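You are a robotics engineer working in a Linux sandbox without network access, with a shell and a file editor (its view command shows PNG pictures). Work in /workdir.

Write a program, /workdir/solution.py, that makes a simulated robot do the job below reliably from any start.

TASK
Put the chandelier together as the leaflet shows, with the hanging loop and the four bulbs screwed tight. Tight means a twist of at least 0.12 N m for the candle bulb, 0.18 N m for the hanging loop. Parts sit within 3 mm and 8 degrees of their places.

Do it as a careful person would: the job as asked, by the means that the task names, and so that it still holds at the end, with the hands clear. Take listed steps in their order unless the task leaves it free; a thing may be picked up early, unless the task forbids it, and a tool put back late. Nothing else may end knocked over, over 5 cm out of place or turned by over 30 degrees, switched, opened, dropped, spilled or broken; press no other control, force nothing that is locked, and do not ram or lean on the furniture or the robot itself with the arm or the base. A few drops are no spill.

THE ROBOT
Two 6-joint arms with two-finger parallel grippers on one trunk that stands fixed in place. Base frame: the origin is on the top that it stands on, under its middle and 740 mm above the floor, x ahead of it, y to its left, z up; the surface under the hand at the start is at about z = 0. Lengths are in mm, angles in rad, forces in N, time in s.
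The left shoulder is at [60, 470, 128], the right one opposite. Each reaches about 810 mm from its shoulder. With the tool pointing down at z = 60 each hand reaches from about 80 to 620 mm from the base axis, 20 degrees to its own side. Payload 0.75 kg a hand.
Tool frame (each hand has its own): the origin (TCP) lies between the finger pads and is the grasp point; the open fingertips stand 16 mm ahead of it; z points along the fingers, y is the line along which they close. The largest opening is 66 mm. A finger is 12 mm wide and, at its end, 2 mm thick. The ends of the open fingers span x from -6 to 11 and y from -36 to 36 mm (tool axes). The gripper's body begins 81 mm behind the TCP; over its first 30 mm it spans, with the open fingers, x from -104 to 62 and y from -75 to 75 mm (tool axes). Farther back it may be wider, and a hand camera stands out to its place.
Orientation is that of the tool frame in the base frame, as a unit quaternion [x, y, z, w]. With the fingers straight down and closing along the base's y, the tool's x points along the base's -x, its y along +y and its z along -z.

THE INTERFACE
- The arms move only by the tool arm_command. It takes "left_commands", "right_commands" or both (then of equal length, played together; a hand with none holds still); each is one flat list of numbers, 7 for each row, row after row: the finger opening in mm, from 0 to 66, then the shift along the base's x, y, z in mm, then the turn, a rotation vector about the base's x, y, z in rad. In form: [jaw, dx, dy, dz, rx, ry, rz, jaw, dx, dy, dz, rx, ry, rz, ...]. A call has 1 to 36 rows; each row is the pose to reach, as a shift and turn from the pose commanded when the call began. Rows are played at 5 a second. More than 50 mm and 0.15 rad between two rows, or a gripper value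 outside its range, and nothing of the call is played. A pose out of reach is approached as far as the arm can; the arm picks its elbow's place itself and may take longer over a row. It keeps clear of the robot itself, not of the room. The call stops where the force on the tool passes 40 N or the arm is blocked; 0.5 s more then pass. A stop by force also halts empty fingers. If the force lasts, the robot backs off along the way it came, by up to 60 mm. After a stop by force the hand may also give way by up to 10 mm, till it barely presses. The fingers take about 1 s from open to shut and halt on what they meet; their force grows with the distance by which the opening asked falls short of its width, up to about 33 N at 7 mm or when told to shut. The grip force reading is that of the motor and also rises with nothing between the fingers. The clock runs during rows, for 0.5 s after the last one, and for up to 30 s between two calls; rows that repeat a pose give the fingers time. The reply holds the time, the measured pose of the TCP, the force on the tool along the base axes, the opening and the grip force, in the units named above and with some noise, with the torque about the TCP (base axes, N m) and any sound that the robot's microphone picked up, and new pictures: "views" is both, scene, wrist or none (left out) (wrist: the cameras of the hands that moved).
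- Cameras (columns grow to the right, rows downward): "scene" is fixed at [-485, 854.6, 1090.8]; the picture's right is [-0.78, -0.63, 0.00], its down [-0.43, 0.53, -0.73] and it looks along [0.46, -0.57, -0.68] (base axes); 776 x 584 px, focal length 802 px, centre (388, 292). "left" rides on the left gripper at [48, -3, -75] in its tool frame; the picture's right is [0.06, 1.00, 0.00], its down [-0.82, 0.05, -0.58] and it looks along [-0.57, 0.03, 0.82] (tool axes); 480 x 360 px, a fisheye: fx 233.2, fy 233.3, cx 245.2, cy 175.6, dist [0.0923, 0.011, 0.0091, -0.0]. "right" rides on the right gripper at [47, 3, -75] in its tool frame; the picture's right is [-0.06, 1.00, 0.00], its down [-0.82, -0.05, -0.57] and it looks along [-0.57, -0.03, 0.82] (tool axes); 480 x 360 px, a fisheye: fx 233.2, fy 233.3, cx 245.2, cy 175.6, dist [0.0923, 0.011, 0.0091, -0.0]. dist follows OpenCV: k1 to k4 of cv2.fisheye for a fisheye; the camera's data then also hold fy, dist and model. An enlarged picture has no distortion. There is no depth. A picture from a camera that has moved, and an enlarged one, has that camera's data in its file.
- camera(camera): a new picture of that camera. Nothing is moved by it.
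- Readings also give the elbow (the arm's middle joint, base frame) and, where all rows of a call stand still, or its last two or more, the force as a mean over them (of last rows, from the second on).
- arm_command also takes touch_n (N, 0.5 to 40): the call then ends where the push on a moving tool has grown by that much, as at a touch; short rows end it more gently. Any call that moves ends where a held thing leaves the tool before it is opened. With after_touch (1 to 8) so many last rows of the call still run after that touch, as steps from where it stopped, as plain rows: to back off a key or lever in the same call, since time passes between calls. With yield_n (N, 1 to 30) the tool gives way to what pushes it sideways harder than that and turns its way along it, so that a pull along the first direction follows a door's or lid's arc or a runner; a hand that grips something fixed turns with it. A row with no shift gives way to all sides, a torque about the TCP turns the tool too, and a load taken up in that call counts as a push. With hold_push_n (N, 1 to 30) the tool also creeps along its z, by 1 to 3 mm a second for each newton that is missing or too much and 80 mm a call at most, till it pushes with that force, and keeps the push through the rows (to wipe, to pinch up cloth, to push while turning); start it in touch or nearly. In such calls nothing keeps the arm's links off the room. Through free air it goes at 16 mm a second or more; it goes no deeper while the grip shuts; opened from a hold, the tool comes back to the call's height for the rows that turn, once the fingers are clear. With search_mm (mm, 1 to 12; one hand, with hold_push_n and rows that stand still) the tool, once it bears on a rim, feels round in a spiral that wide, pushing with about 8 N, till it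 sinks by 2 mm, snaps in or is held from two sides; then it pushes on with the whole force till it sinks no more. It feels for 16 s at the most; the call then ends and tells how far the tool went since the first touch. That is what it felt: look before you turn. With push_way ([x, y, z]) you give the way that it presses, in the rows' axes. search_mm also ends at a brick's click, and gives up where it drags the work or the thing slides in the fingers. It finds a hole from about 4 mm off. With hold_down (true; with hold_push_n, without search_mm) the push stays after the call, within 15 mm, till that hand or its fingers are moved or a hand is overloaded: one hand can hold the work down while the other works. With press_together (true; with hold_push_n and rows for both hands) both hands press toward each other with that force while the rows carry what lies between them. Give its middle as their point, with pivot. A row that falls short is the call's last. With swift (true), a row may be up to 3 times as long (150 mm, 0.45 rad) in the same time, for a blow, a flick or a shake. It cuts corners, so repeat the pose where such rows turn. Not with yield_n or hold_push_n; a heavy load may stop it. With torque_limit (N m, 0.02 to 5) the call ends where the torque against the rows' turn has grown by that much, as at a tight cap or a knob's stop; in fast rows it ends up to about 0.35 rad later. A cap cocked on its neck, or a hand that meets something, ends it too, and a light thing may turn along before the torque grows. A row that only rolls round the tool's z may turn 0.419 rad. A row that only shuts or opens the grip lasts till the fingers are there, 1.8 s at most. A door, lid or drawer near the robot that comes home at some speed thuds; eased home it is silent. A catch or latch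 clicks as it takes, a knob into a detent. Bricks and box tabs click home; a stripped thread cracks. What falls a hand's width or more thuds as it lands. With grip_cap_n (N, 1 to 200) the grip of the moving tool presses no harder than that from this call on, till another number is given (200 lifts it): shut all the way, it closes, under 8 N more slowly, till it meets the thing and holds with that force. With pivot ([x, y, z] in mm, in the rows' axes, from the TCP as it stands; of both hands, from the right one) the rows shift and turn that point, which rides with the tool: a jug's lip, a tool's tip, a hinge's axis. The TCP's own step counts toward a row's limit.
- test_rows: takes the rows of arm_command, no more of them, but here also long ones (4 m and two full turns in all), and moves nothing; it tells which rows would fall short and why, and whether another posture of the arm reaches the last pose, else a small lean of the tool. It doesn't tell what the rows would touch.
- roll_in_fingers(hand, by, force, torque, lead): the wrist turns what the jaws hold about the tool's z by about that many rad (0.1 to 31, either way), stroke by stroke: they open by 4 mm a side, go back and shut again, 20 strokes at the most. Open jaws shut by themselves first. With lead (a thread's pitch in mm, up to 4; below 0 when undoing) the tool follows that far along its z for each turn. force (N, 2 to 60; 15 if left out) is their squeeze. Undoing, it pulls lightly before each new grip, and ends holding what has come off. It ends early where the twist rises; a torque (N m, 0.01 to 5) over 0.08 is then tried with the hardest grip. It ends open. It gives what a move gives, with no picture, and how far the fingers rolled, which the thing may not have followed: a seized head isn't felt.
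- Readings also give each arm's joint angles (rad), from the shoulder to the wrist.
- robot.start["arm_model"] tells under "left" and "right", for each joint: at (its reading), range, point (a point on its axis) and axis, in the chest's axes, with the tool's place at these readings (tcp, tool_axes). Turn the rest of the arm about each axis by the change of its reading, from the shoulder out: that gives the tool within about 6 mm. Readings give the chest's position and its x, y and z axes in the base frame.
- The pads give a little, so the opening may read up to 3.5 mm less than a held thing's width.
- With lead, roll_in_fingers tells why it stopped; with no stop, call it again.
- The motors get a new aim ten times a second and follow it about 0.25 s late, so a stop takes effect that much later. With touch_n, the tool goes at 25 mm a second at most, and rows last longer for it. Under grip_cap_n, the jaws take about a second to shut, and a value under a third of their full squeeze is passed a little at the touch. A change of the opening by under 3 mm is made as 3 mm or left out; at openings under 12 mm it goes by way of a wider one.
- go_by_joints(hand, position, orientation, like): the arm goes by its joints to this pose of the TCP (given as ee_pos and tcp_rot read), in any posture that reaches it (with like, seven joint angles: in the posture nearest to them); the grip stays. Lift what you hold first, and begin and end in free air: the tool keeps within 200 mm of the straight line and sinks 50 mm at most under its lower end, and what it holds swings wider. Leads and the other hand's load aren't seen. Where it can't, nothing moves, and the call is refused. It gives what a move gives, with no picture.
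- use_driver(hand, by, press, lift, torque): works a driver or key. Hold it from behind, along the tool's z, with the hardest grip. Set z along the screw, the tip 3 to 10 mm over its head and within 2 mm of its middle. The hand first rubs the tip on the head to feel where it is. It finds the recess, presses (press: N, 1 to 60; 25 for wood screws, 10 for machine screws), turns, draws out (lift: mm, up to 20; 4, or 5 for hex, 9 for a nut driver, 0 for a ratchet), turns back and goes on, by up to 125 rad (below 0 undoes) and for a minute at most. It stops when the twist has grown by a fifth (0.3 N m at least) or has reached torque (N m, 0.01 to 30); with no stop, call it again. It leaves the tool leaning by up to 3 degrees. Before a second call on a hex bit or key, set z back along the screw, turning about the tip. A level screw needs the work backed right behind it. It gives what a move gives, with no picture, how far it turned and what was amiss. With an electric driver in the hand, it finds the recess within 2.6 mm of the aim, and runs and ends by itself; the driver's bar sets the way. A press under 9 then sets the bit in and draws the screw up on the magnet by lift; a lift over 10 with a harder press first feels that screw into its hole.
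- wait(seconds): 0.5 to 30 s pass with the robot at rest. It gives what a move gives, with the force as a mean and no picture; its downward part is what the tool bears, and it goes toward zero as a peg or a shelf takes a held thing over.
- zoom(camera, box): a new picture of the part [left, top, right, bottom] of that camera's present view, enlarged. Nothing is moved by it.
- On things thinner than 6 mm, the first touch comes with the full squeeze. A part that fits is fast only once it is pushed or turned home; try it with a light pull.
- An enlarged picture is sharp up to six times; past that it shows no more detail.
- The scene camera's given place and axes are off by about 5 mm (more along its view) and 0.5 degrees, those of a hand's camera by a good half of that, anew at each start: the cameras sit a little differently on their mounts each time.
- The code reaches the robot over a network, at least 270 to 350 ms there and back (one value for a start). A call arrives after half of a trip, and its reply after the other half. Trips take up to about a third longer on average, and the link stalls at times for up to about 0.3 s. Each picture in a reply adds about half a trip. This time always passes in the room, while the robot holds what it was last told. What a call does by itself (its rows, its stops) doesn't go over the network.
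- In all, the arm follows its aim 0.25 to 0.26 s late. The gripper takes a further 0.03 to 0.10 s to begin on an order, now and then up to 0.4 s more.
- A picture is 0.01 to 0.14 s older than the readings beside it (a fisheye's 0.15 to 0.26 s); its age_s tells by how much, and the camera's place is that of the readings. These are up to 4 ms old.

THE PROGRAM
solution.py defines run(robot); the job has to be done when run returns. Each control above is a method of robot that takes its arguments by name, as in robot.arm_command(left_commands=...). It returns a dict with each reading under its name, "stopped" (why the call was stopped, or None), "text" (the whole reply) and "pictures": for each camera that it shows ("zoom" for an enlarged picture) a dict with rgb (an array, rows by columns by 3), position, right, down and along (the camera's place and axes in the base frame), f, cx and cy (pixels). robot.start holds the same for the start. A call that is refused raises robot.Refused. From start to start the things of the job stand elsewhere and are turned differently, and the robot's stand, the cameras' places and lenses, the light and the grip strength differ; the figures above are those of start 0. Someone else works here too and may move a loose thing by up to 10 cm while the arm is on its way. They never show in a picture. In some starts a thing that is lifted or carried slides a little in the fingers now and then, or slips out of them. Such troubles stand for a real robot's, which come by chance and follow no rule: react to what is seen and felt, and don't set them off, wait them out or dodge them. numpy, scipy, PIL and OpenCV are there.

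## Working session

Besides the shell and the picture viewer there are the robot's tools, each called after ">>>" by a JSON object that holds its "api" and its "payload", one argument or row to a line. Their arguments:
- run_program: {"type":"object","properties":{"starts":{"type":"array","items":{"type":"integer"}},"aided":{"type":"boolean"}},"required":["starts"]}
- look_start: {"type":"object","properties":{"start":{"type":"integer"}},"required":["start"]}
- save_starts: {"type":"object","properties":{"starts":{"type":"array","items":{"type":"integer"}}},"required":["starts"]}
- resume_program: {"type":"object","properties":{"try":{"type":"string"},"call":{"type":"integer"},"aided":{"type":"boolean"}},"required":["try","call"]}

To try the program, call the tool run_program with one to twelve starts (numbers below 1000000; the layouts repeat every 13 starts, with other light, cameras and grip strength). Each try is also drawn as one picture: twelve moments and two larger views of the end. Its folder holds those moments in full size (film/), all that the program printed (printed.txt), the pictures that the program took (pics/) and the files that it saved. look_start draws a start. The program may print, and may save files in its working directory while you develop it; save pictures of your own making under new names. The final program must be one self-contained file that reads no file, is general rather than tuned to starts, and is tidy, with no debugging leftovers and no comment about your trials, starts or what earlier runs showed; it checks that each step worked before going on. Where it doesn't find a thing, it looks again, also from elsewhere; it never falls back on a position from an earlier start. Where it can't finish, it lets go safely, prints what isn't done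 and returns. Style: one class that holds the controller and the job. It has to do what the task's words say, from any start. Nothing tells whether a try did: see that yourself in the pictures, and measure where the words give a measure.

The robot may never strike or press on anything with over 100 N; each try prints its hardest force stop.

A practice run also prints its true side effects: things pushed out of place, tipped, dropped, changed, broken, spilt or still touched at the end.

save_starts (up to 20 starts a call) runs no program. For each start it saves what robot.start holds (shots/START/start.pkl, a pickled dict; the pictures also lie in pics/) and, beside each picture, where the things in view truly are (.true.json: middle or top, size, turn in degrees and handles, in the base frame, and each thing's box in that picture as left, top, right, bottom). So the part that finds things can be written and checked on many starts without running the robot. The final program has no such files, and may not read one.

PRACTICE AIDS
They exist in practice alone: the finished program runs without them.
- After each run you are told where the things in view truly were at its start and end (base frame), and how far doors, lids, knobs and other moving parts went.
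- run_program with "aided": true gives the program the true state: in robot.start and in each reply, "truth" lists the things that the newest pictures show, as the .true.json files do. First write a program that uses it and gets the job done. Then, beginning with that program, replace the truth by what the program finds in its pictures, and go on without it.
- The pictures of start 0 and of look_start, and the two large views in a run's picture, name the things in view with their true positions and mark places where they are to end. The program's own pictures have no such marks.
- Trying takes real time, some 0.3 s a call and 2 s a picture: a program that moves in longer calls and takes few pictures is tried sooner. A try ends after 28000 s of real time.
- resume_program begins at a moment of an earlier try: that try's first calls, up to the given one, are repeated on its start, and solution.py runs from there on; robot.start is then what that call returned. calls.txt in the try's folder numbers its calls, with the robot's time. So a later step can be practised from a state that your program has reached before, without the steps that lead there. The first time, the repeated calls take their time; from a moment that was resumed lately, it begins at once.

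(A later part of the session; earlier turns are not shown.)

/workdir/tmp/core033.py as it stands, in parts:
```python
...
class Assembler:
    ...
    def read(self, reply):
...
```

```bash
cd /workdir && ls runs/033_start130 && awk '/STEP 15/{f=1} f' runs/033_start130/dev.txt | grep -v "pic " | cut -c1-220 | sed -n 1,200p
```

```text
calls.txt
dev.txt
film
film.png
log.pkl
ov
pics
printed.txt
solution.py
st
[798] STEP 15 bulb t 1903.1 cpu 95
[799]  pick bulb right [ 261.3 -363.1] lean 0.6 hd 110 cost 1.58
[803]    look True bulb at [  -0.  -306.1    6.3] tilt [-0.1  0. ]  frame [179.8  33.1] -1.0 F [-0.3, -1.2, -2.2]
[804]    settle 2 n 1 err [-0.8 -0.   0.4] 0.006
[806]    settle 1.5 n 1 err [-0.6  0.3 -0. ] 0.001
[807]    look True bulb at [   0.  -306.1    6.3] tilt [-0.1  0. ]  frame [179.7  33.1] -1.0 F [-2.1, -1.1, -0.5]
[807]    settle 0.8 n 0 err [-0.5  0.   0.1] 0.001
[809]  picked held [1.2 0.  4.1] lean 0.60 w 32.8 f 19.1
[809]   park left
[814]   watch True left [ 58.9 222.4 114.8]
[816]     load seen 0.74 
[816]    look True bulb at [ -1.9   1.1 136.7] tilt [ 0.4 -0.6] held [ 1.3 -0.1  3.3] lean 0.60 w 32.8 f 19.2 frame [179.7  32.9] -1.0 F [0.0, 2.0, 1.4]
[820]    settle 1.0 n 4 err [0.4 0.9 0.6] 0.012
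[822]     load seen 0.71 
[822]    look True bulb at [  0.   -0.2 119.7] tilt [-0.7  0.2] held [ 1.3 -0.1  3.2] lean 0.61 w 32.8 f 19.5 frame [179.6  32.9] -1.0 F [1.0, 3.6, 2.2]
[822]    settle 0.6 n 0 err [ 0.  -0.2  0.7] 0.010
[825]     load seen 0.69 searched
[825]    look True bulb at [  0.2  -0.4 106.5] tilt [-0.2  0.6] held [ 1.2 -0.1  2.9] lean 0.60 w 32.4 f 18.0 frame [179.7  33.2] -0.6 F [-1.1, -4.5, 1.1]
[825]   entered
[827]   let go at [-0.6  0.9 -1.1] 
[830]    look True bulb at [ -0.   -0.3 106.5] tilt [0.  0.3]  frame [179.9  33. ] -0.3 F [-4.0, -13.1, -5.5]
[830]  SCREW
[830]   park right
[834]    look True bulb at [  0.   -0.1 106.6] tilt [0.1 0.4]  frame [179.8  32.9] -0.3 F [4.4, -7.4, 4.7]
[835]    wind 0.08
[836]    wind 0.1
[837]    wind 0.09
[838]    wind 0.11
[839]    settle 2 n 1 err [-1.   0.1  0.3] 0.005
[841]    look True bulb at [  0.   -0.2 106.6] tilt [0.1 0.2]  frame [179.5  32.5] -0.5 F [1.5, -1.7, 0.1]
[843]    settle 0.8 n 2 err [ 0.4  0.2 -0.6] 0.006
[845]   stroke left q6 -1.98 M [-0.01, 0.06, 0.13] F [1.2, -1.5, 0.3] w 32.8
[848]    look True bulb at [ -0.   -0.2 105.5] tilt [ 0.  -0.3]  frame [179.7  32.6] -0.6 F [2.8, -2.5, 0.6]
[849]    settle 0.8 n 1 err [-0.5  0.4 -0.2] 0.003
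[851]   stroke left q6 -1.98 M [-0.33, -0.16, 0.0] F [-1.8, 2.8, -0.4] w 33.1
[854]    look True bulb at [  0.   -0.3 104.3] tilt [ 0.  -0.7]  frame [179.9  32.7] -0.7 F [0.7, -1.2, -0.7]
[856]    settle 0.8 n 2 err [-0.4  0.2 -0.6] 0.001
[858]   stroke left q6 -1.98 M [0.0, 0.14, -0.03] F [1.6, -1.7, -0.6] w 33.1
[861]    look True bulb at [  0.1  -0.3 102.7] tilt [-0.1 -0.6]  frame [180.1  32.7] -0.8 F [-0.8, 1.7, -0.8]
[862]    settle 0.8 n 1 err [0.1 0.5 0.6] 0.005
[864]   stroke left q6 -1.98 M [-0.08, 0.13, 0.01] F [0.3, 0.5, 0.7] w 32.8
[867]    look True bulb at [  0.1  -0.4 101.1] tilt [-0.1 -0.7]  frame [180.   32.6] -0.9 F [-0.6, 2.6, -0.7]
[867]    settle 0.8 n 0 err [-0.4 -0.5 -0.5] 0.006
[869]   STOPPED stopped in row 25 (left hand): the torque grew by the amount asked; the commanded pose is now the measured one
[869]   stroke left q6 -0.89 M [0.14, 0.35, -0.3] F [2.9, -2.8, 2.8] w 33.1
[870]    wind 0.24
[871]    wind 0.4
[874] STEP 16 bulb t 2141.2 cpu 105
[875]  pick bulb right [ 261.8 -296.9] lean 0.5 hd 110 cost 1.1
[878]    look True bulb at [   6.6 -239.3    6.4] tilt [-0.1  0. ]  frame [178.9  34.1] -2.1 F [-1.8, -1.6, -2.0]
[879]    settle 2 n 1 err [-0.7 -0.  -1.6] 0.007
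[881]    settle 1.5 n 1 err [1.1 0.1 0.8] 0.004
[882]    look True bulb at [   6.8 -239.4    6.4] tilt [-0.1  0. ]  frame [178.8  34. ] -2.1 F [0.5, 0.2, -0.5]
[882]    settle 0.8 n 0 err [0.7 0.  0.9] 0.003
[884]  picked held [1.  0.  4.6] lean 0.50 w 33.1 f 19.5
[884]   park left
[889]   watch True left [146.2 175.1 113.1]
[891]     load seen 0.67 searched
[891]    look True bulb at [ -2.6   0.9 133.7] tilt [1.2 0.1] held [ 0.7 -0.   4.7] lean 0.51 w 33.1 f 18.6 frame [179.   34.2] -2.3 F [0.0, 7.0, 0.6]
[895]    settle 1.0 n 4 err [ 0.7  0.5 -0.5] 0.011
[897]     load seen 0.77 
[897]    look True bulb at [  0.4  -1.  118.7] tilt [-0.4 -0. ] held [0.8 0.  4.6] lean 0.51 w 33.1 f 19.6 frame [178.8  34.2] -2.3 F [0.5, 9.9, -0.4]
[902]    settle 0.6 n 5 err [0.1 0.2 0.6] 0.007
[906]     load seen 0.69 searched
[906]    look True bulb at [  0.3   0.1 106.9] tilt [-0.1  0. ] held [0.5 0.  4.6] lean 0.49 w 33.1 f 19.2 frame [178.7  34.9] -1.8 F [0.4, -5.2, -2.0]
[906]   entered
[908]   let go at [ 0.5 -0.2  0.5] 
[911]    look True bulb at [  0.1  -0.2 106.8] tilt [ 0.2 -0.2]  frame [178.5  34.8] -1.7 F [0.4, -7.2, -3.2]
[911]  SCREW
[911]   park right
[915]    look True bulb at [  0.1  -0.2 106.8] tilt [ 0.2 -0.1]  frame [178.4  34.7] -1.7 F [0.3, -2.3, 1.9]
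[916]    wind 0.07
[917]    wind 0.12
[918]    wind 0.07
[919]    wind 0.09
[922]    settle 2 n 3 err [ 0.6 -0.1 -1.2] 0.010
[924]    look True bulb at [  0.   -0.2 106.8] tilt [ 0.2 -0.1]  frame [178.2  34.4] -1.8 F [-0.2, 1.2, -1.1]
[925]    settle 0.8 n 1 err [-0.4  0.1 -0.2] 0.002
[927]   stroke left q6 -1.99 M [0.01, 0.0, -0.11] F [-0.7, -0.4, -0.6] w 32.8
[930]    look True bulb at [ -0.   -0.3 105.4] tilt [ 0.2 -0.1]  frame [178.1  34.3] -1.7 F [0.0, 0.1, -0.6]
[932]    settle 0.8 n 2 err [-0.1  0.2  1.4] 0.003
[934]   stroke left q6 -1.99 M [0.26, -0.01, 0.03] F [-0.4, -2.0, 3.7] w 33.1
[937]    look True bulb at [ -0.1  -0.3 103.8] tilt [ 0.3 -0. ]  frame [178.2  34.6] -1.1 F [0.5, -1.9, 0.1]
[937]    settle 0.8 n 0 err [ 0.8 -0.   0.5] 0.004
[939]   stroke left q6 -1.99 M [0.08, 0.0, 0.07] F [-0.7, -1.5, 2.1] w 32.8
[942]    look True bulb at [ -0.2  -0.3 102.5] tilt [ 0.2 -0.2]  frame [178.   34.5] -1.2 F [0.1, 0.9, 0.1]
[944]    settle 0.8 n 2 err [-0.3  0.2  0.1] 0.003
[946]   stroke left q6 -1.99 M [0.09, 0.03, 0.07] F [-0.5, -0.4, 0.7] w 32.8
[949]    look True bulb at [ -0.3  -0.4 101.4] tilt [-0.  -0.4]  frame [178.   34.3] -1.7 F [-0.8, 0.8, -0.2]
[951]    settle 0.8 n 2 err [ 0.5  0.2 -0.4] 0.012
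[953]   STOPPED stopped in row 27 (left hand): the torque grew by the amount asked; the commanded pose is now the measured one
[953]   stroke left q6 -1.12 M [0.13, 0.2, -0.33] F [1.8, 0.0, 0.2] w 32.8
[954]    wind 0.19
[955]    wind 0.39
[958]    look True bulb at [ -0.4  -0.5 100.2] tilt [ 0.1 -0.4]  frame [177.6  33.8] -3.0 F [0.6, 0.2, 0.6]
[960]    settle 0.8 n 2 err [ 0.5  0.4 -0.6] 0.011
[962]   STOPPED stopped in row 3 (left hand): the torque grew by the amount asked; the commanded pose is now the measured one
[962]   stroke left q6 1.96 M [0.18, 0.09, -0.3] F [0.1, -0.4, 0.4] w 33.1
[963]    wind 0.24
[964]    wind 0.34
[966]    look True bulb at [ -0.4  -0.4 100.1] tilt [ 0.2 -0.3]  frame [178.   33.4] -4.3 F [0.4, -0.5, -0.3]
[967]    settle 0.8 n 1 err [ 0.5 -0.3  0.2] 0.016
[969]   STOPPED stopped in row 3 (left hand): the torque grew by the amount asked; the commanded pose is now the measured one
[969]   stroke left q6 1.92 M [0.16, 0.14, -0.34] F [-0.8, -1.5, -0.1] w 32.8
[970]    wind 0.23
[971]    wind 0.3
[972]    wind 0.3
[973]    wind 0.29
[974]    wind 0.35
[977]    look True bulb at [ -0.4  -0.5 100.9] tilt [ 0. -1.]  frame [178.2  32.8] -6.4 F [0.1, -4.2, 1.1]
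[978]    settle 0.8 n 1 err [0.1 0.5 0.8] 0.010
[980]   STOPPED stopped in row 2 (left hand): the torque grew by the amount asked; the commanded pose is now the measured one
[980]   stroke left q6 1.96 M [0.27, 0.04, -0.36] F [-0.2, -1.8, 1.1] w 32.8
[981]    wind 0.29
[982]    wind 0.33
[984]    look True bulb at [ -0.5  -0.4 100.7] tilt [ 0.3 -0.4]  frame [178.3  32. ] -8.2 F [-0.5, -0.7, 0.0]
[985]    settle 0.8 n 1 err [-0.3  0.3 -0.1] 0.012
[987]   STOPPED stopped in row 3 (left hand): the torque grew by the amount asked; the commanded pose is now the measured one
[987]   stroke left q6 1.91 M [0.27, 0.01, -0.31] F [0.9, -2.7, 0.3] w 32.8
[988]    wind 0.22
[989]    wind 0.34
[992]    look True bulb at [ -0.5  -0.4 100.4] tilt [ 0.5 -0.5]  frame [178.5  31.3] -9.6 F [-0.2, -1.6, 0.9]
[995]    settle 0.8 n 3 err [ 0.4 -0.6  0. ] 0.016
[997]   STOPPED stopped in row 3 (left hand): the torque grew by the amount asked; the commanded pose is now the measured one
[997]   stroke left q6 1.91 M [0.24, 0.18, -0.3] F [1.1, -0.9, 0.2] w 33.1
[998]    wind 0.35
[1000]    look True bulb at [ -0.5  -0.3 100.2] tilt [ 0.4 -0.4]  frame [178.7  30.4] -10.8 F [0.1, 0.0, 0.3]
[1005]    settle 0.8 n 5 err [ 0.3  0.3 -0.3] 0.014
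[1007]   STOPPED stopped in row 3 (left hand): the torque grew by the amount asked; the commanded pose is now the measured one
[1007]   stroke left q6 1.81 M [0.03, -0.05, -0.38] F [-0.1, 0.2, 0.4] w 32.8
[1008]    wind 0.25
[1009]    wind 0.33
[1012]    look True bulb at [ -0.5  -0.4 100.5] tilt [ 0.5 -0.9]  frame [179.1  29.4] -13.6 F [0.9, -2.4, -0.2]
[1014]    settle 0.8 n 2 err [-0.   0.3  1.7] 0.012
[1016]   STOPPED stopped in row 3 (left hand): the torque grew by the amount asked; the commanded pose is now the measured one
[1016]   stroke left q6 1.92 M [0.28, 0.13, -0.33] F [0.6, -1.7, 0.0] w 33.1
[1017]    wind 0.25
[1018]    wind 0.3
[1019]    wind 0.38
[1022]    look True bulb at [ -0.4  -0.3 100.4] tilt [ 0.6 -0.6]  frame [178.9  28.2] -16.4 F [-0.6, 1.8, -2.7]
[1026]    settle 0.8 n 4 err [0.4 0.2 0.6] 0.006
[1028]   STOPPED stopped in row 3 (left hand): the torque grew by the amount asked; the commanded pose is now the measured one
[1028]   stroke left q6 1.95 M [0.12, 0.0, -0.33] F [0.2, 0.2, -0.2] w 33.1
[1029]    wind 0.31
[1030]    wind 0.37
[1032]    look True bulb at [ -0.5  -0.3 100.6] tilt [ 0.7 -0.6]  frame [178.7  27. ] -18.7 F [-0.5, 2.4, 0.2]
[1034]    settle 0.8 n 2 err [-0.  -0.4  0. ] 0.007
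[1036]   STOPPED stopped in row 3 (left hand): the torque grew by the amount asked; the commanded pose is now the measured one
[1036]   stroke left q6 1.87 M [0.3, 0.1, -0.34] F [0.9, -2.3, -0.8] w 33.1
[1037]    wind 0.24
[1038]    wind 0.3
[1039]    wind 0.33
[1042]    look True bulb at [ -0.5  -0.4 100.8] tilt [ 0.5 -1. ]  frame [179.3  25.8] -21.4 F [-1.2, 2.5, -0.7]
[1044]    settle 0.8 n 2 err [-0.1  0.1 -0.4] 0.007
[1046]   STOPPED stopped in row 3 (left hand): the torque grew by the amount asked; the commanded pose is now the measured one
[1046]   stroke left q6 1.89 M [0.1, 0.05, -0.35] F [-0.7, -3.3, 2.2] w 33.1
[1047]    wind 0.29
[1048]    wind 0.29
[1049]    wind 0.29
[1050]    wind 0.32
[1051] SETBACK in complete : the bulb does not become tight
[1051]  recover
[1053]  inspect
[1053]   park right
[1059]   park left
[1066]  INSPECTED 6 frame:1.48 vase:1.69 bead:1.91 loop:1.74 dish:1.37 dish:1.52 dish:1.52 dish:1.45 collar:1.51 collar:1.42 collar:1.43 collar:1.41 sleeve:1.80 sleeve:1.59 sleeve:1.78 sleeve:1.84 bulb:0.68(LOST) bulb:1.
[1066]    places vase[-0.3 -0.6 42. ] bead[  0.1   0.7 110.1] loop[  0.2  -0.2 138.3] dish[-0.5 -0.2 42.6] dish[ 0.   0.6 42.9] dish[ 0.2  0.3 42.7] dish[-0.2  0.1 42.7] collar[ 0.2  1.1 45.7] collar[ 0.2 -0.4 45.7] coll
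[1066]  search ['bulb']
[1066]   park right
[1115]  searched, missing ['bulb']
[1115] STEP 15 bulb t 2742.5 cpu 132
[1116]  pick bulb right [ 262.4 -230.9] lean 0.5 hd 90 cost 1.0
[1119]    look True bulb at [  88.8 -114.6    6.6] tilt [-0.1  0. ]  frame [179.9  25. ] -23.2 F [-3.4, -1.4, -1.6]
[1120]    settle 2 n 1 err [ 1.7 -0.  -0. ] 0.004
[1122]    settle 1.5 n 1 err [-0.6  0.5 -0.4] 0.002
[1123]    look True bulb at [  88.6 -114.5    6.6] tilt [-0.1  0. ]  frame [179.9  25. ] -23.2 F [0.6, 1.1, -0.2]
[1125]    settle 0.8 n 2 err [ 0.4 -0.2 -0.4] 0.008
[1127]  picked held [0.5 0.  4.1] lean 0.50 w 33.1 f 19.1
[1130]   watch True left [-32.1 225.2 116. ]
[1132]     load seen 0.39 searched
[1132]    look False bulb at [ -4.4 -11.8 140.4] tilt [ 0.2 14. ] held [-0.3 -0.2  4.6] lean 0.76 w 32.8 f 18.5 frame [183.1  24.7] -23.2 F [0.9, 2.9, 1.4]
[1132] SETBACK in complete : the bulb or its seat is not where it was expected
[1132]  recover
[1133]   let go at [-3.   0.  -7.1] 
[1133]  inspect
[1133]   park right
[1140]  INSPECTED 3 frame:0.98 vase:1.76 bead:1.90 loop:1.81 dish:0.03(LOST) dish:0.03(LOST) dish:0.08(LOST) dish:0.26(LOST) collar:0.11(LOST) collar:0.15(LOST) collar:0.15(LOST) collar:0.76(LOST) sleeve:0.21(LOST) sleev
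[1140]    places vase[-0.4 -0.6 42. ] bead[  0.    0.6 110.2] loop[  0.2  -0.1 138.3]
[1140]  search ['bulb', 'bulb', 'dish', 'dish', 'dish', 'dish', 'collar', 'collar', 'collar', 'collar', 'sleeve', 'sleeve', 'sleeve', 'sleeve']
[1188]  searched, missing ['bulb', 'bulb', 'dish', 'dish', 'dish', 'dish', 'collar', 'collar', 'collar', 'collar', 'sleeve', 'sleeve', 'sleeve', 'sleeve']
[1188]  search ['bulb', 'bulb', 'dish', 'dish', 'dish', 'dish', 'collar', 'collar', 'collar', 'collar', 'sleeve', 'sleeve', 'sleeve', 'sleeve']
[1236]  searched, missing ['bulb', 'bulb', 'dish', 'dish', 'dish', 'dish', 'collar', 'collar', 'collar', 'collar', 'sleeve', 'sleeve', 'sleeve']
[1236]  search ['bulb', 'bulb', 'dish', 'dish', 'dish', 'dish', 'collar', 'collar', 'collar', 'collar', 'sleeve', 'sleeve', 'sleeve']
[1284]  searched, missing ['bulb', 'bulb', 'dish', 'dish', 'dish', 'dish', 'collar', 'collar', 'collar', 'collar', 'sleeve', 'sleeve', 'sleeve']
[1284]  search ['bulb', 'bulb', 'dish', 'dish', 'dish', 'dish', 'collar', 'collar', 'collar', 'collar', 'sleeve', 'sleeve', 'sleeve']
[1332]  searched, missing ['bulb', 'bulb', 'dish', 'dish', 'dish', 'dish', 'collar', 'collar', 'collar', 'collar', 'sleeve', 'sleeve', 'sleeve']
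[1332]  search ['bulb', 'bulb', 'dish', 'dish', 'dish', 'dish', 'collar', 'collar', 'collar', 'collar', 'sleeve', 'sleeve', 'sleeve']
[1379]  searched, missing ['bulb', 'bulb', 'dish', 'dish', 'dish', 'dish', 'collar', 'collar', 'collar', 'collar', 'sleeve', 'sleeve', 'sleeve']
[1379]  search ['bulb', 'bulb', 'dish', 'dish', 'dish', 'dish', 'collar', 'collar', 'collar', 'collar', 'sleeve', 'sleeve', 'sleeve']
[1427]  searched, missing ['bulb', 'bulb', 'dish', 'dish', 'dish', 'dish', 'collar', 'collar', 'collar', 'collar', 'sleeve', 'sleeve', 'sleeve']
```

```bash
cd /workdir && python3 - <<'E'
import re,glob,numpy as np
B=[];L=[];S={}
for f in sorted(glob.glob('runs/03[0-3]_start*/dev.txt')):
    t=open(f).read()
    pl=[l for l in t.split('\n') if '   places' in l]
    if not pl: continue
    l=pl[-1]
    items=re.findall(r'(\w+)\[([^\]]+)\]',l.split('places')[1])
    row={}
    for k,v in items:
        v=[float(x) for x in v.split()]; row.setdefault(k,[]).append(v); S.setdefault(k,[]).append(v)
    print(f[5:-8],'bulb',[round(v[2],1) for v in row.get('bulb',[])],'loop',[v[2] for v in row.get('loop',[])],'sleeve',[v[2] for v in row.get('sleeve',[])])
for k,v in S.items():
    v=np.array(v); print(k,len(v),'med',np.median(v,0).round(2),'p5',np.percentile(v,5,axis=0).round(1),'p95',np.percentile(v,95,axis=0).round(1),'max lateral',np.hypot(v[:,0],v[:,1]).max().round(1))
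E
```

```text
032_start120 bulb [98.8, 99.4, 98.9, 98.9] loop [138.3] sleeve [61.5, 61.7, 61.5, 61.4]
032_start121 bulb [98.8, 99.3, 99.3] loop [138.2] sleeve [61.3, 61.4, 61.4, 61.6]
032_start122 bulb [99.4, 99.2, 98.8, 98.8] loop [138.2] sleeve [61.4, 61.5, 61.4, 61.4]
032_start123 bulb [] loop [] sleeve []
032_start124 bulb [] loop [137.9] sleeve []
032_start125 bulb [98.8, 99.3, 98.9, 98.9] loop [138.3] sleeve [61.4, 61.6, 61.4, 61.4]
032_start126 bulb [98.8, 99.4, 99.0, 98.9] loop [138.2] sleeve [61.4, 61.6, 61.5, 61.4]
032_start127 bulb [] loop [138.1] sleeve []
033_start128 bulb [] loop [138.3] sleeve [61.5, 61.5, 61.4, 61.4]
033_start129 bulb [99.0, 99.2, 99.0, 98.9] loop [138.4] sleeve [61.3, 61.4, 61.5, 61.5]
033_start130 bulb [99.0, 99.2] loop [138.2] sleeve [60.6, 60.6, 61.8]
033_start131 bulb [99.1, 99.2, 99.2, 98.9] loop [138.4] sleeve [61.5, 61.6, 61.5, 61.7]
033_start132 bulb [98.6, 99.3] loop [138.2] sleeve [58.5, 61.3, 61.8, 61.7]
033_start133 bulb [99.0, 99.3, 99.1, 98.8] loop [138.3] sleeve [61.4, 61.5, 61.7, 61.4]
033_start134 bulb [99.0, 99.3, 99.1, 98.8] loop [138.3] sleeve [61.4, 61.8, 61.7, 61.3]
033_start135 bulb [99.2, 99.1, 99.2] loop [138.2] sleeve [61.2, 61.2, 61.2, 59.0]
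033_start136 bulb [98.4, 99.3, 98.9, 98.8] loop [138.3] sleeve [61.0, 61.5, 61.4, 61.4]
033_start137 bulb [99.3, 99.2, 99.0, 98.7] loop [138.3] sleeve [61.5, 61.7, 61.6, 61.6]
033_start138 bulb [99.1, 99.2, 99.0, 98.9] loop [138.2] sleeve [61.4, 61.6, 61.5, 61.3]
033_start139 bulb [98.9, 99.0, 98.9, 98.6] loop [138.2] sleeve [61.4, 61.6, 61.4, 61.5]
vase 20 med [-0.1   0.15 42.  ] p5 [-0.5 -0.4 41.6] p95 [ 0.6  0.7 42.1] max lateral 0.9
bead 20 med [  0.15   0.35 110.1 ] p5 [ -0.6  -0.4 109.9] p95 [  0.5   0.7 110.3] max lateral 0.9
loop 19 med [ 2.000e-01 -1.000e-01  1.382e+02] p5 [  0.   -0.3 138.1] p95 [4.000e-01 1.000e-01 1.384e+02] max lateral 0.4
dish 68 med [-0.15  0.1  42.8 ] p5 [-0.7 -0.8 42.5] p95 [ 0.7  0.9 42.9] max lateral 1.4
collar 68 med [ 0.2  0.  45.7] p5 [-0.9 -0.8 45.5] p95 [ 1.1  1.4 46.1] max lateral 11.2
sleeve 67 med [ 0.1  0.1 61.4] p5 [-0.6 -0.7 60.7] p95 [ 0.6  0.8 61.7] max lateral 1.6
bulb 58 med [ 0.1  0.  99. ] p5 [-0.3 -0.5 98.7] p95 [ 0.6  0.7 99.3] max lateral 1.1
```

```bash
cd /workdir && ls runs/033_start130/ runs/033_start131; cat runs/033_start131/printed.txt | tail -30; cat stats.py
```

```text
runs/033_start130/:
calls.txt
dev.txt
film
film.png
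log.pkl
ov
pics
printed.txt
solution.py
st

runs/033_start131:
calls.txt
dev.txt
film
film.png
log.pkl
ov
pics
printed.txt
solution.py
st
Setback: injected before entry.
Setback: injected in regrip.
Setback: phantom.
Setback: injected: set down.
Setback: injected: set down.
The chandelier is put together.
import sys,re,glob,numpy as np
np.set_printoptions(suppress=True,linewidth=200,precision=2)
def arr(s): return np.array([float(x) for x in s.split()])
from collections import defaultdict
att=defaultdict(list); seen=defaultdict(list)
for d in sorted(glob.glob(f'/workdir/runs/{sys.argv[1]}_start*')):
    try: T=open(d+'/dev.txt').read()
    except: continue
    steps=re.split(r'\n(?=\[\d+\] STEP)',T)[1:]
    line=[]
    for s in steps:
        k,kind=re.search(r'STEP (\d+) (\w+)',s).groups()
        H=[(arr(a),float(b),float(c)) for a,b,c in re.findall(r'held \[([^\]]*)\] lean (\S+) w (\S+)',s)]
        n=(len(re.findall(r'look \w+ \w+ at .* held',s))+2)//3
        att[kind].append(n); line.append(str(n))
        if len(H)>1:
            dd=H[1][0]-H[0][0]
            if np.abs(dd).max()>1.5 or abs(H[1][1]-H[0][1])>0.05 or abs(H[1][2]-H[0][2])>0.6: print('   slide?',d[-8:],k,kind,H[0],H[1])
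            g={'vase':(2,0,10),'bead':(2,0,7),'loop':(.5,0,10.5),'dish':(2,0,7.5),'collar':(2,0,9.5),'sleeve':(2,0,4),'bulb':(.5,0,4)}[kind]
            if np.abs(H[0][0]-g).max()>2.5: print('   poor grip',d[-8:],k,kind,H[0])
    print(d[-8:],' '.join(line),'| setbacks',len(re.findall('SETBACK',T)),'thuds',len(re.findall('thud',T)), re.findall(r'END t (\S+)',T))
for k,v in att.items(): print(k,np.bincount(v))
```

```bash
cd /workdir && for f in runs/02[0-9]_start*/dev.txt runs/03[0-3]_start*/dev.txt; do grep -H "SETBACK" $f | grep -v -i "injected\|phantom\|dropped on seat" | head -3 | sed 's#runs/##; s#/dev.txt##' | cut -c1-170; done
```

```text
027_start1:[158] SETBACK the right arm cannot reach [180.  30. 246.]
027_start1:[175] SETBACK the right arm cannot reach [180.  30. 246.]
027_start1:[192] SETBACK the right arm cannot reach [180.  30. 246.]
027_start4:[163] SETBACK the right arm cannot reach [186.  28. 246.]
027_start4:[179] SETBACK the right arm cannot reach [186.  28. 246.]
027_start4:[198] SETBACK the right arm cannot reach [186.  28. 246.]
027_start7:[40] SETBACK the vase is not where it was expected
027_start7:[164] SETBACK the right arm cannot reach [186.  29. 246.]
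027_start7:[182] SETBACK the right arm cannot reach [186.  29. 246.]
028_start1:[222] SETBACK the loop is no longer on its seat
028_start1:[242] SETBACK the loop is no longer on its seat
028_start1:[258] SETBACK the loop is no longer on its seat
028_start10:[212] SETBACK the loop is no longer on its seat
028_start10:[232] SETBACK the loop is no longer on its seat
028_start10:[251] SETBACK the loop is no longer on its seat
028_start4:[347] SETBACK the dish is not where it was expected
028_start7:[224] SETBACK the loop is no longer on its seat
028_start7:[246] SETBACK the fingers did not shut on the loop
028_start7:[266] SETBACK the fingers did not shut on the loop
030_start100:[380] SETBACK the collar is not where it was expected
030_start101:[540] SETBACK the sleeve sticks on its way down
030_start101:[576] SETBACK the sleeve sticks on its way down
030_start101:[580] SETBACK the sleeve cannot be brought to its seat as it is held
030_start102:[110] SETBACK the right arm was stopped: out of reach
030_start102:[335] SETBACK the dish is not where it was expected
030_start103:[784] SETBACK the bulb is not where it was expected
030_start106:[480] SETBACK the collar does not sit as it should
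030_start106:[632] SETBACK the sleeve does not sit as it should
030_start106:[934] SETBACK the bulb is no longer on its seat
030_start108:[72] SETBACK the vase or its seat is not where it was expected
030_start108:[367] SETBACK the dish or its seat is not where it was expected
030_start108:[376] SETBACK the dish or its seat is not where it was expected
030_start109:[299] SETBACK the dish is not where it was expected
031_start112:[120] SETBACK the bead is not where it was expected
031_start114:[70] SETBACK the sleeve is not where it was expected
031_start115:[86] SETBACK the loop is not where it was expected
031_start116:[153] SETBACK the sleeve is not where it was expected
031_start117:[137] SETBACK the collar is not where it was expected
031_start117:[147] SETBACK the bead is not where it was expected
031_start118:[40] SETBACK the vase is not where it was expected
032_start120:[351] SETBACK in complete : the dish does not sit as it should
032_start120:[551] SETBACK in complete : no collar can be taken to its seat
032_start120:[782] SETBACK in complete : the sleeve does not sit as it should
032_start121:[127] SETBACK in complete : the bead does not sit as it should
032_start121:[802] SETBACK in complete : the collar is not where it was expected
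032_start121:[1317] SETBACK in complete : the bulb or its seat is not where it was expected
032_start122:[71] SETBACK in complete : the vase does not sit as it should
032_start122:[729] SETBACK in complete : no collar can be taken to its seat
032_start122:[744] SETBACK in complete : no collar can be taken to its seat
032_start123:[161] SETBACK in complete : no loop can be taken to its seat
032_start123:[218] SETBACK in complete : no loop can be taken to its seat
032_start123:[275] SETBACK in complete : no loop can be taken to its seat
032_start124:[334] SETBACK in complete : the dish is not where it was expected
032_start124:[386] SETBACK in complete : the loop or its seat is not where it was expected
032_start124:[389] SETBACK in recover : the right arm was stopped: stopped in row 7 (right hand): the force on the tool passed its limit at 40 N (the readings are from af
032_start125:[118] SETBACK in complete : the bead does not sit as it should
032_start125:[221] SETBACK in complete : the loop has slipped out of the fingers
032_start125:[690] SETBACK in complete : no collar can be taken to its seat
032_start126:[69] SETBACK in complete : the vase does not sit as it should
032_start126:[741] SETBACK in complete : no collar can be taken to its seat
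032_start126:[756] SETBACK in complete : no collar can be taken to its seat
032_start127:[268] SETBACK in complete : the loop is no longer on its seat
032_start127:[293] SETBACK in complete : the loop is no longer on its seat
032_start127:[318] SETBACK in complete : the loop is no longer on its seat
033_start128:[801] SETBACK in complete : the left arm was stopped: out of reach
033_start128:[803] SETBACK in recover : the right arm was stopped: out of reach
033_start128:[805] SETBACK in recover : the right arm was stopped: out of reach
033_start130:[256] SETBACK in complete : the dish has slipped out of the fingers
033_start130:[685] SETBACK in complete : the sleeve does not sit as it should
033_start130:[1051] SETBACK in complete : the bulb does not become tight
033_start132:[915] SETBACK in complete : the bulb does not become tight
033_start132:[1050] SETBACK in complete : the bulb has turned in the fingers
033_start132:[1082] SETBACK in complete : the bulb does not sit as it should
033_start133:[806] SETBACK in complete : the bulb is no longer on its seat
033_start133:[1122] SETBACK in complete : the bulb is no longer on its seat
033_start134:[657] SETBACK in complete : the sleeve does not sit as it should
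033_start135:[1041] SETBACK in complete : the bulb has turned in the fingers
033_start135:[1076] SETBACK in complete : the bulb has slipped out of the fingers
033_start135:[1184] SETBACK in complete : no bulb is to be found
033_start138:[453] SETBACK in complete : the collar has turned in the fingers
033_start138:[527] SETBACK in complete : the collar has slipped out of the fingers
033_start138:[804] SETBACK in complete : the sleeve does not sit as it should
033_start139:[40] SETBACK in complete : the vase is not where it was expected
```

```bash
cd /workdir && awk '/STEP 15/{f=1} f' runs/033_start128/dev.txt | grep -v "pic " | cut -c1-200 | sed -n 1,70p
```

```text
[739] STEP 15 bulb t 1792.2 cpu 104
[740]  pick bulb right [ 272.2 -363.3] lean 0.6 hd 110 cost 1.49
[744]    look True bulb at [  -8.6 -303.7    6.3] tilt [0.  0.1]  frame [183.7  26.8] 1.2 F [1.8, -1.6, -2.1]
[745]    settle 2 n 1 err [-0.6  0.3 -1. ] 0.006
[747]    settle 1.5 n 1 err [ 0.6 -0.4  0.7] 0.001
[748]    look True bulb at [  -8.8 -303.3    6.3] tilt [0.  0.1]  frame [183.6  26.7] 1.3 F [2.5, 0.0, -3.2]
[751]    settle 0.8 n 3 err [-0.6  0.   0.6] 0.012
[753]  picked held [1.2 0.  4.5] lean 0.61 w 33.0 f 22.6
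[753]   park left
[758]   watch True left [ 56.3 212.3 107. ]
[758] FAULT down
[758] SETBACK in complete : injected: set down
[758]  recover
[759]  inspect
[759]   park right
[766]  INSPECTED 3 frame:1.43 vase:1.54 bead:1.87 loop:1.63 dish:1.19 dish:1.18 dish:1.36 dish:1.55 collar:1.38 collar:1.43 collar:1.49 collar:1.29 sleeve:1.94 sleeve:1.95 sleeve:1.87 sleeve:1.83 todo
[766]    places vase[-0.1 -0.1 41.9] bead[  0.2   0.7 110.1] loop[  0.    0.1 138.3] dish[-0.   0.2 42.8] dish[-0.6  0.9 42.9] dish[ 0.7  0.1 42.8] dish[-0.4  0.1 42.6] collar[ 0.5 -0.1 45.6] collar[-
[766] STEP 15 bulb t 1875.7 cpu 107
[766]  set down bulb
[769]   watch True left [-215.4  280.4  182.6]
[771]     load seen 0.77 
[771]    look True bulb at [  -7.5 -305.4   37.7] tilt [-0.   0.6] held [ 0.8 -0.1  5.6] lean 0.62 w 33.0 f 22.8 frame [183.8  27.3] 1.1 F [2.5, 0.2, -0.9]
[772]    settle 1.0 n 1 err [ 0.5 -0.8  0.4] 0.002
[774]     load seen 0.77 
[774]    look True bulb at [  -7.7 -305.1   26.6] tilt [-0.2  0.1] held [ 0.8 -0.1  5.8] lean 0.62 w 33.0 f 22.7 frame [183.8  27.4] 1.1 F [2.4, -2.6, -1.9]
[776]    settle 0.6 n 2 err [-0.2  0.4  0.6] 0.005
[779]     load seen 0.65 searched
[779]    look True bulb at [  -7.3 -304.7   11.4] tilt [ 3.  -0.5] held [ 0.6 -0.1  5.7] lean 0.62 w 33.0 f 22.7 frame [183.8  27.4] 1.1 F [2.6, -1.1, -3.2]
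[779]   entered
[781]   let go at [ 1.4 -0.1 -0.2] table
[784]    look True bulb at [  -4.1 -302.8    6.2] tilt [0.2 0.2]  frame [183.3  26.9] 0.7 F [-1.3, 0.7, 0.5]
[785]  pick bulb right [ 272.4 -363.2] lean 0.6 hd 110 cost 1.48
[788]    look True bulb at [  -6.1 -302.9    6.2] tilt [0.2 0.2]  frame [183.3  26.4] 1.0 F [4.5, -1.2, -0.1]
[789]    settle 2 n 1 err [-0.7 -0.1 -0.4] 0.008
[791]    settle 1.5 n 1 err [-1.   0.2  0.1] 0.004
[792]    look True bulb at [  -6.3 -302.7    6.3] tilt [0.2 0.2]  frame [183.2  26.6] 1.0 F [-4.1, 0.8, -0.7]
[792]    settle 0.8 n 0 err [-0.  -0.6 -0.2] 0.003
[794]  picked held [-0.   0.   3.9] lean 0.60 w 32.6 f 22.6
[801] SETBACK in complete : the left arm was stopped: out of reach
[801]  recover
[802]  inspect
[802]   park right
[803] SETBACK in recover : the right arm was stopped: out of reach
[803]  recover
[804]  inspect
[804]   park right
[805] SETBACK in recover : the right arm was stopped: out of reach
[805]  recover
[806]  inspect
[806]   park right
[807] SETBACK in recover : the right arm was stopped: out of reach
[807]  recover
[808]  inspect
[808]   park right
[809] SETBACK in recover : the right arm was stopped: out of reach
[810]   park left
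[811] SETBACK in retire : the left arm was stopped: out of reach
[812]   park left
[813] SETBACK in retire : the left arm was stopped: out of reach
[814]   park left
[815] SETBACK in retire : the left arm was stopped: out of reach
[816]   park left
[817] SETBACK in retire : the left arm was stopped: out of reach
[818]   park left
[819] SETBACK in retire : the left arm was stopped: out of reach
[820]   park left
[821] SETBACK in retire : the left arm was stopped: out of reach
[822]   park left
[823] SETBACK in retire : the left arm was stopped: out of reach
[824]   park left
```

```bash
cd /workdir && cat calls.py; python3 calls.py /workdir/runs/033_start128 794 806 t | cut -c1-900
```

```text
import sys,rd,numpy as np
np.set_printoptions(suppress=True,linewidth=200,precision=2)
L=rd.load(sys.argv[1]); a,b=int(sys.argv[2]),int(sys.argv[3]); txt=len(sys.argv)>4
for n,name,kw,r in L:
    if a<=n<=b and name!='note':
        h=[k[:-9] for k in kw if k.endswith('_commands')] or [kw.get('hand') or kw.get('camera')]; h=h[0]
        rows=np.reshape(kw.get(f'{h}_commands',np.zeros(7)),(-1,7))
        if f'{h}_ee_pos' in r: print(n,name[:6],h[0],len(rows),rows[-1],'->',r[h+'_ee_pos'],np.array(r[h+'_joint angles'])[[0,1,3,4,5,6]],r[h+'_contact_force'],r['stopped'] or '')
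        else: print(n,name,kw)
        if txt: print(r['text'])
794 arm_co r 8 [ 0.   -0.16  0.35 24.45  0.   -0.    0.  ] -> [275.6, -363.3, 82.0] [-0.02 -0.13  2.39  0.64  1.2  -2.21] [-1.9, 0.0, 0.0] 
clock: 1931.9
left_ee_pos: [107.8, -146.2, 195.6]
left_tcp_rot: [0.421, 0.819, -0.17, 0.351]
left_contact_force: [-0.4, -1.2, -1.7]
left_moment: [-0.01, -0.02, 0.0]
left_gripper_width: 66.0
left_grasp_force: 0.0
left_joint angles: [1.648, 0.532, 0.0, 1.11, -0.625, 0.942, 0.927]
left_elbow: [44.8, 267.0, 356.0]
right_ee_pos: [275.6, -363.3, 82.0]
right_tcp_rot: [0.76, -0.572, -0.252, -0.179]
right_contact_force: [-1.9, 0.0, 0.0]
right_moment: [-0.06, -0.02, -0.06]
right_gripper_width: 32.6
right_grasp_force: 22.6
right_joint angles: [-0.021, -0.134, 0.0, 2.389, 0.639, 1.199, -2.208]
right_elbow: [79.0, -469.9, 433.0]
right joints allow a turn about the tool's z of: [5.236, -0.698]
chest position: [-0.1, 0.1, 128.1]
chest axes: [[1.0, 0.0, 0.0], [0.0, 1.0, 0.0], [0.0, 0.0, 1.0]]
795 arm_co r 36 [  0.   -11.15 475.54 143.31   0.     0.05  -0.68] -> [269.4, 109.3, 214.4] [1.22 0.54 0.95 0.03 1.05 0.04] [-2.9, -9.0, -2.8] 
clock: 1940.0
left_ee_pos: [107.8, -146.2, 195.6]
left_tcp_rot: [0.421, 0.819, -0.171, 0.351]
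left_contact_force: [-0.2, 0.0, 0.1]
left_moment: [0.0, 0.0, 0.02]
left_gripper_width: 66.0
left_grasp_force: 0.1
left_joint angles: [1.648, 0.532, 0.0, 1.11, -0.625, 0.942, 0.925]
left_elbow: [44.8, 267.0, 356.0]
right_ee_pos: [269.4, 109.3, 214.4]
right_tcp_rot: [-0.526, 0.797, 0.185, 0.23]
right_contact_force: [-2.9, -9.0, -2.8]
right_moment: [-0.16, -0.1, 0.03]
right_gripper_width: 32.6
right_grasp_force: 22.9
right_joint angles: [1.216, 0.536, 0.0, 0.955, 0.028, 1.052, 0.044]
right_elbow: [130.9, -278.0, 356.0]
right joints allow a turn about the tool's z of: [2.967, -2.967]
chest position: [-0.1, 0.1, 128.1]
chest axes: [[1.0, 0.0, 0.0], [0.0, 1.0, 0.0], [0.0, 0.0, 1.0]]
796 arm_co r 5 [  0.     2.55  -1.9  -26.75  -0.     0.    -0.  ] -> [268.9, 108.7, 181.1] [1.22 0.54 1.06 0.03 0.95 0.04] [-2.6, -7.6, -3.4] 
clock: 1941.8
left_ee_pos: [107.8, -146.2, 195.6]
left_tcp_rot: [0.421, 0.819, -0.171, 0.351]
left_contact_force: [-0.3, -0.5, -0.7]
left_moment: [-0.04, 0.0, -0.01]
left_gripper_width: 66.0
left_grasp_force: 0.0
left_joint angles: [1.648, 0.532, 0.0, 1.11, -0.625, 0.942, 0.925]
left_elbow: [44.8, 267.0, 356.0]
right_ee_pos: [268.9, 108.7, 181.1]
right_tcp_rot: [-0.525, 0.8, 0.183, 0.226]
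right_contact_force: [-2.6, -7.6, -3.4]
right_moment: [0.08, 0.0, 0.03]
right_gripper_width: 32.6
right_grasp_force: 22.8
right_joint angles: [1.216, 0.536, 0.0, 1.063, 0.031, 0.955, 0.044]
right_elbow: [130.9, -278.0, 356.0]
right joints allow a turn about the tool's z of: [2.967, -2.967]
chest position: [-0.1, 0.1, 128.1]
chest axes: [[1.0, 0.0, 0.0], [0.0, 1.0, 0.0], [0.0, 0.0, 1.0]]
797 test_rows {'left_commands': [66.0, 204.39501439390713, 402.67398940582024, -15.196051550540801, 0.3406158102127444, 0.028277192157963368, -0.9033538006774354]}
left hand would fall short: row 1 (row 1: the arm would meet the other arm; short by 390.0 mm and 0.82 rad; another posture of the arm reaches the last pose)
798 test_rows {'left_commands': [66.0, 176.00989852048312, 407.73999586164865, -15.062849870848765, 0.3283466526030322, 0.06064561430217311, -0.7055892352776136]}
left hand would fall short: row 1 (row 1: the arm would meet the other arm; short by 377.0 mm and 0.663 rad; another posture of the arm reaches the last pose)
799 test_rows {'left_commands': [66.0, 201.64035904499664, 394.0201640455854, 8.802184382990674, 0.037319014467005245, -0.0281369510318453, -0.909569320775303]}
left hand would fall short: row 1 (row 1: the arm would meet the other arm; short by 381.0 mm and 0.785 rad; another posture of the arm reaches the last pose)
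800 test_rows {'left_commands': [66.0, 175.18311794121186, 398.88828368948816, 9.137183931852178, 0.03698535112663381, -0.025190063211923717, -0.7095531922729427]}
every row is in reach
801 arm_co l 36 [ 66.   171.05 397.31 122.27   0.04  -0.02  -0.7 ] -> [113.9, -132.7, 305.2] [ 1.63  0.58  0.65 -0.49  1.33  0.64] [-0.8, 5.9, -6.1] 
clock: 1946.2
left_ee_pos: [113.9, -132.7, 305.2]
left_tcp_rot: [0.432, 0.822, -0.153, 0.337]
left_contact_force: [-0.8, 5.9, -6.1]
left_moment: [-0.14, -0.06, 0.03]
left_gripper_width: 66.0
left_grasp_force: 0.0
left_joint angles: [1.634, 0.576, 0.0, 0.646, -0.489, 1.333, 0.635]
left_elbow: [47.1, 257.0, 346.8]
left hand out of reach, approached as far as the arm can: row 11 (row 11: the arm would meet the other arm; short by 11.0 mm and 0.035 rad)
right_ee_pos: [268.9, 108.6, 182.4]
right_tcp_rot: [-0.526, 0.8, 0.183, 0.226]
right_contact_force: [-1.4, -5.6, -3.3]
right_moment: [0.11, -0.03, -0.01]
right_gripper_width: 32.6
right_grasp_force: 22.9
right_joint angles: [1.216, 0.536, 0.0, 1.058, 0.03, 0.96, 0.044]
right_elbow: [130.9, -278.0, 356.0]
left joints allow a turn about the tool's z of: [0.349, 0.0]
chest position: [-0.1, 0.1, 128.1]
chest axes: [[1.0, 0.0, 0.0], [0.0, 1.0, 0.0], [0.0, 0.0, 1.0]]
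802 wait {'seconds': 0.5}
clock: 1947.5
left_ee_pos: [114.0, -132.6, 305.6]
left_tcp_rot: [0.431, 0.822, -0.154, 0.338]
left_contact_force: [-0.1, 5.1, -4.3]
left_mean force: [-0.26, 5.13, -5.18]
left_moment: [-0.11, -0.05, 0.03]
left_gripper_width: 66.0
left_grasp_force: 0.0
left_joint angles: [1.632, 0.576, 0.0, 0.644, -0.489, 1.333, 0.635]
left_elbow: [47.1, 257.0, 346.8]
right_ee_pos: [268.9, 108.7, 182.7]
right_tcp_rot: [-0.526, 0.8, 0.183, 0.226]
right_contact_force: [-1.7, -6.2, -2.5]
right_mean force: [-2.06, -6.0, -3.09]
right_moment: [0.09, 0.0, 0.03]
right_gripper_width: 32.6
right_grasp_force: 23.7
right_joint angles: [1.216, 0.536, 0.0, 1.058, 0.03, 0.96, 0.044]
right_elbow: [130.9, -278.0, 356.0]
chest position: [-0.1, 0.1, 128.1]
chest axes: [[1.0, 0.0, 0.0], [0.0, 1.0, 0.0], [0.0, 0.0, 1.0]]
803 arm_co r 31 [   0.    -10.5  -538.57   43.86   -0.38    0.55   -1.16] -> [268.8, 108.5, 182.9] [1.22 0.54 1.06 0.03 0.96 0.04] [-2.5, -8.6, -5.0] 
clock: 1948.7
left_ee_pos: [114.0, -132.6, 306.3]
left_tcp_rot: [0.431, 0.822, -0.154, 0.338]
left_contact_force: [-0.3, 4.0, -5.4]
left_moment: [-0.12, -0.04, 0.03]
left_gripper_width: 66.0
left_grasp_force: 0.0
left_joint angles: [1.632, 0.576, 0.0, 0.644, -0.489, 1.333, 0.635]
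left_elbow: [47.1, 257.0, 346.8]
right_ee_pos: [268.8, 108.5, 182.9]
right_tcp_rot: [-0.526, 0.8, 0.182, 0.225]
right_contact_force: [-2.5, -8.6, -5.0]
right_moment: [0.11, 0.0, 0.06]
right_gripper_width: 32.6
right_grasp_force: 23.1
right_joint angles: [1.216, 0.536, 0.0, 1.056, 0.03, 0.962, 0.044]
right_elbow: [130.9, -278.0, 356.0]
right hand out of reach, approached as far as the arm can: row 1 (row 1: the arm would meet the other arm; short by 17.0 mm and 0.0 rad)
right joints allow a turn about the tool's z of: [2.967, -1.745]
chest position: [-0.1, 0.1, 128.1]
chest axes: [[1.0, 0.0, 0.0], [0.0, 1.0, 0.0], [0.0, 0.0, 1.0]]
804 wait {'seconds': 0.5}
clock: 1949.9
left_ee_pos: [114.1, -132.5, 306.7]
left_tcp_rot: [0.431, 0.822, -0.154, 0.338]
left_contact_force: [-0.7, 3.7, -4.6]
left_mean force: [-0.45, 3.82, -4.22]
left_moment: [-0.11, -0.05, 0.02]
left_gripper_width: 66.0
left_grasp_force: 0.0
left_joint angles: [1.632, 0.574, 0.0, 0.642, -0.489, 1.333, 0.635]
left_elbow: [47.1, 257.0, 346.8]
right_ee_pos: [268.8, 108.6, 183.2]
right_tcp_rot: [-0.526, 0.799, 0.183, 0.226]
right_contact_force: [-2.3, -7.2, -2.6]
right_mean force: [-2.3, -7.0, -3.21]
right_moment: [0.08, -0.01, 0.01]
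right_gripper_width: 32.6
right_grasp_force: 22.6
right_joint angles: [1.216, 0.536, 0.0, 1.056, 0.03, 0.962, 0.044]
right_elbow: [130.9, -278.0, 356.0]
chest position: [-0.1, 0.1, 128.1]
chest axes: [[1.0, 0.0, 0.0], [0.0, 1.0, 0.0], [0.0, 0.0, 1.0]]
805 arm_co r 31 [   0.     -9.36 -537.78   42.22   -0.38    0.54   -1.16] -> [268.7, 108.6, 184.4] [1.22 0.54 1.05 0.03 0.97 0.04] [-2.8, -9.1, -3.2] 
clock: 1951.1
left_ee_pos: [114.4, -132.5, 306.8]
left_tcp_rot: [0.431, 0.822, -0.154, 0.339]
left_contact_force: [0.3, 3.2, -4.1]
left_moment: [-0.14, -0.04, 0.04]
left_gripper_width: 66.0
left_grasp_force: 0.0
left_joint angles: [1.632, 0.574, 0.0, 0.642, -0.489, 1.333, 0.635]
left_elbow: [47.1, 257.0, 346.8]
right_ee_pos: [268.7, 108.6, 184.4]
right_tcp_rot: [-0.526, 0.799, 0.183, 0.226]
right_contact_force: [-2.8, -9.1, -3.2]
right_moment: [0.11, -0.06, 0.01]
right_gripper_width: 32.6
right_grasp_force: 23.1
right_joint angles: [1.216, 0.536, 0.0, 1.051, 0.03, 0.967, 0.044]
right_elbow: [130.9, -278.0, 356.0]
right hand out of reach, approached as far as the arm can: row 1 (row 1: the arm would meet the other arm; short by 16.0 mm and 0.0 rad)
right joints allow a turn about the tool's z of: [2.793, -0.175]
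chest position: [-0.1, 0.1, 128.1]
chest axes: [[1.0, 0.0, 0.0], [0.0, 1.0, 0.0], [0.0, 0.0, 1.0]]
806 wait {'seconds': 0.5}
clock: 1952.4
left_ee_pos: [114.6, -132.5, 307.1]
left_tcp_rot: [0.431, 0.822, -0.154, 0.339]
left_contact_force: [-0.3, 1.9, -3.7]
left_mean force: [-0.26, 3.1, -3.68]
left_moment: [-0.14, -0.03, 0.07]
left_gripper_width: 66.0
left_grasp_force: 0.0
left_joint angles: [1.632, 0.574, 0.0, 0.642, -0.489, 1.333, 0.635]
left_elbow: [47.0, 257.0, 347.9]
right_ee_pos: [268.7, 108.7, 184.7]
right_tcp_rot: [-0.526, 0.799, 0.183, 0.226]
right_contact_force: [-3.0, -7.0, -4.3]
right_mean force: [-2.34, -8.28, -3.95]
right_moment: [0.12, 0.01, 0.03]
right_gripper_width: 32.6
right_grasp_force: 22.4
right_joint angles: [1.216, 0.536, 0.0, 1.051, 0.03, 0.967, 0.044]
right_elbow: [130.9, -278.0, 356.0]
chest position: [-0.1, 0.1, 128.1]
chest axes: [[1.0, 0.0, 0.0], [0.0, 1.0, 0.0], [0.0, 0.0, 1.0]]
```

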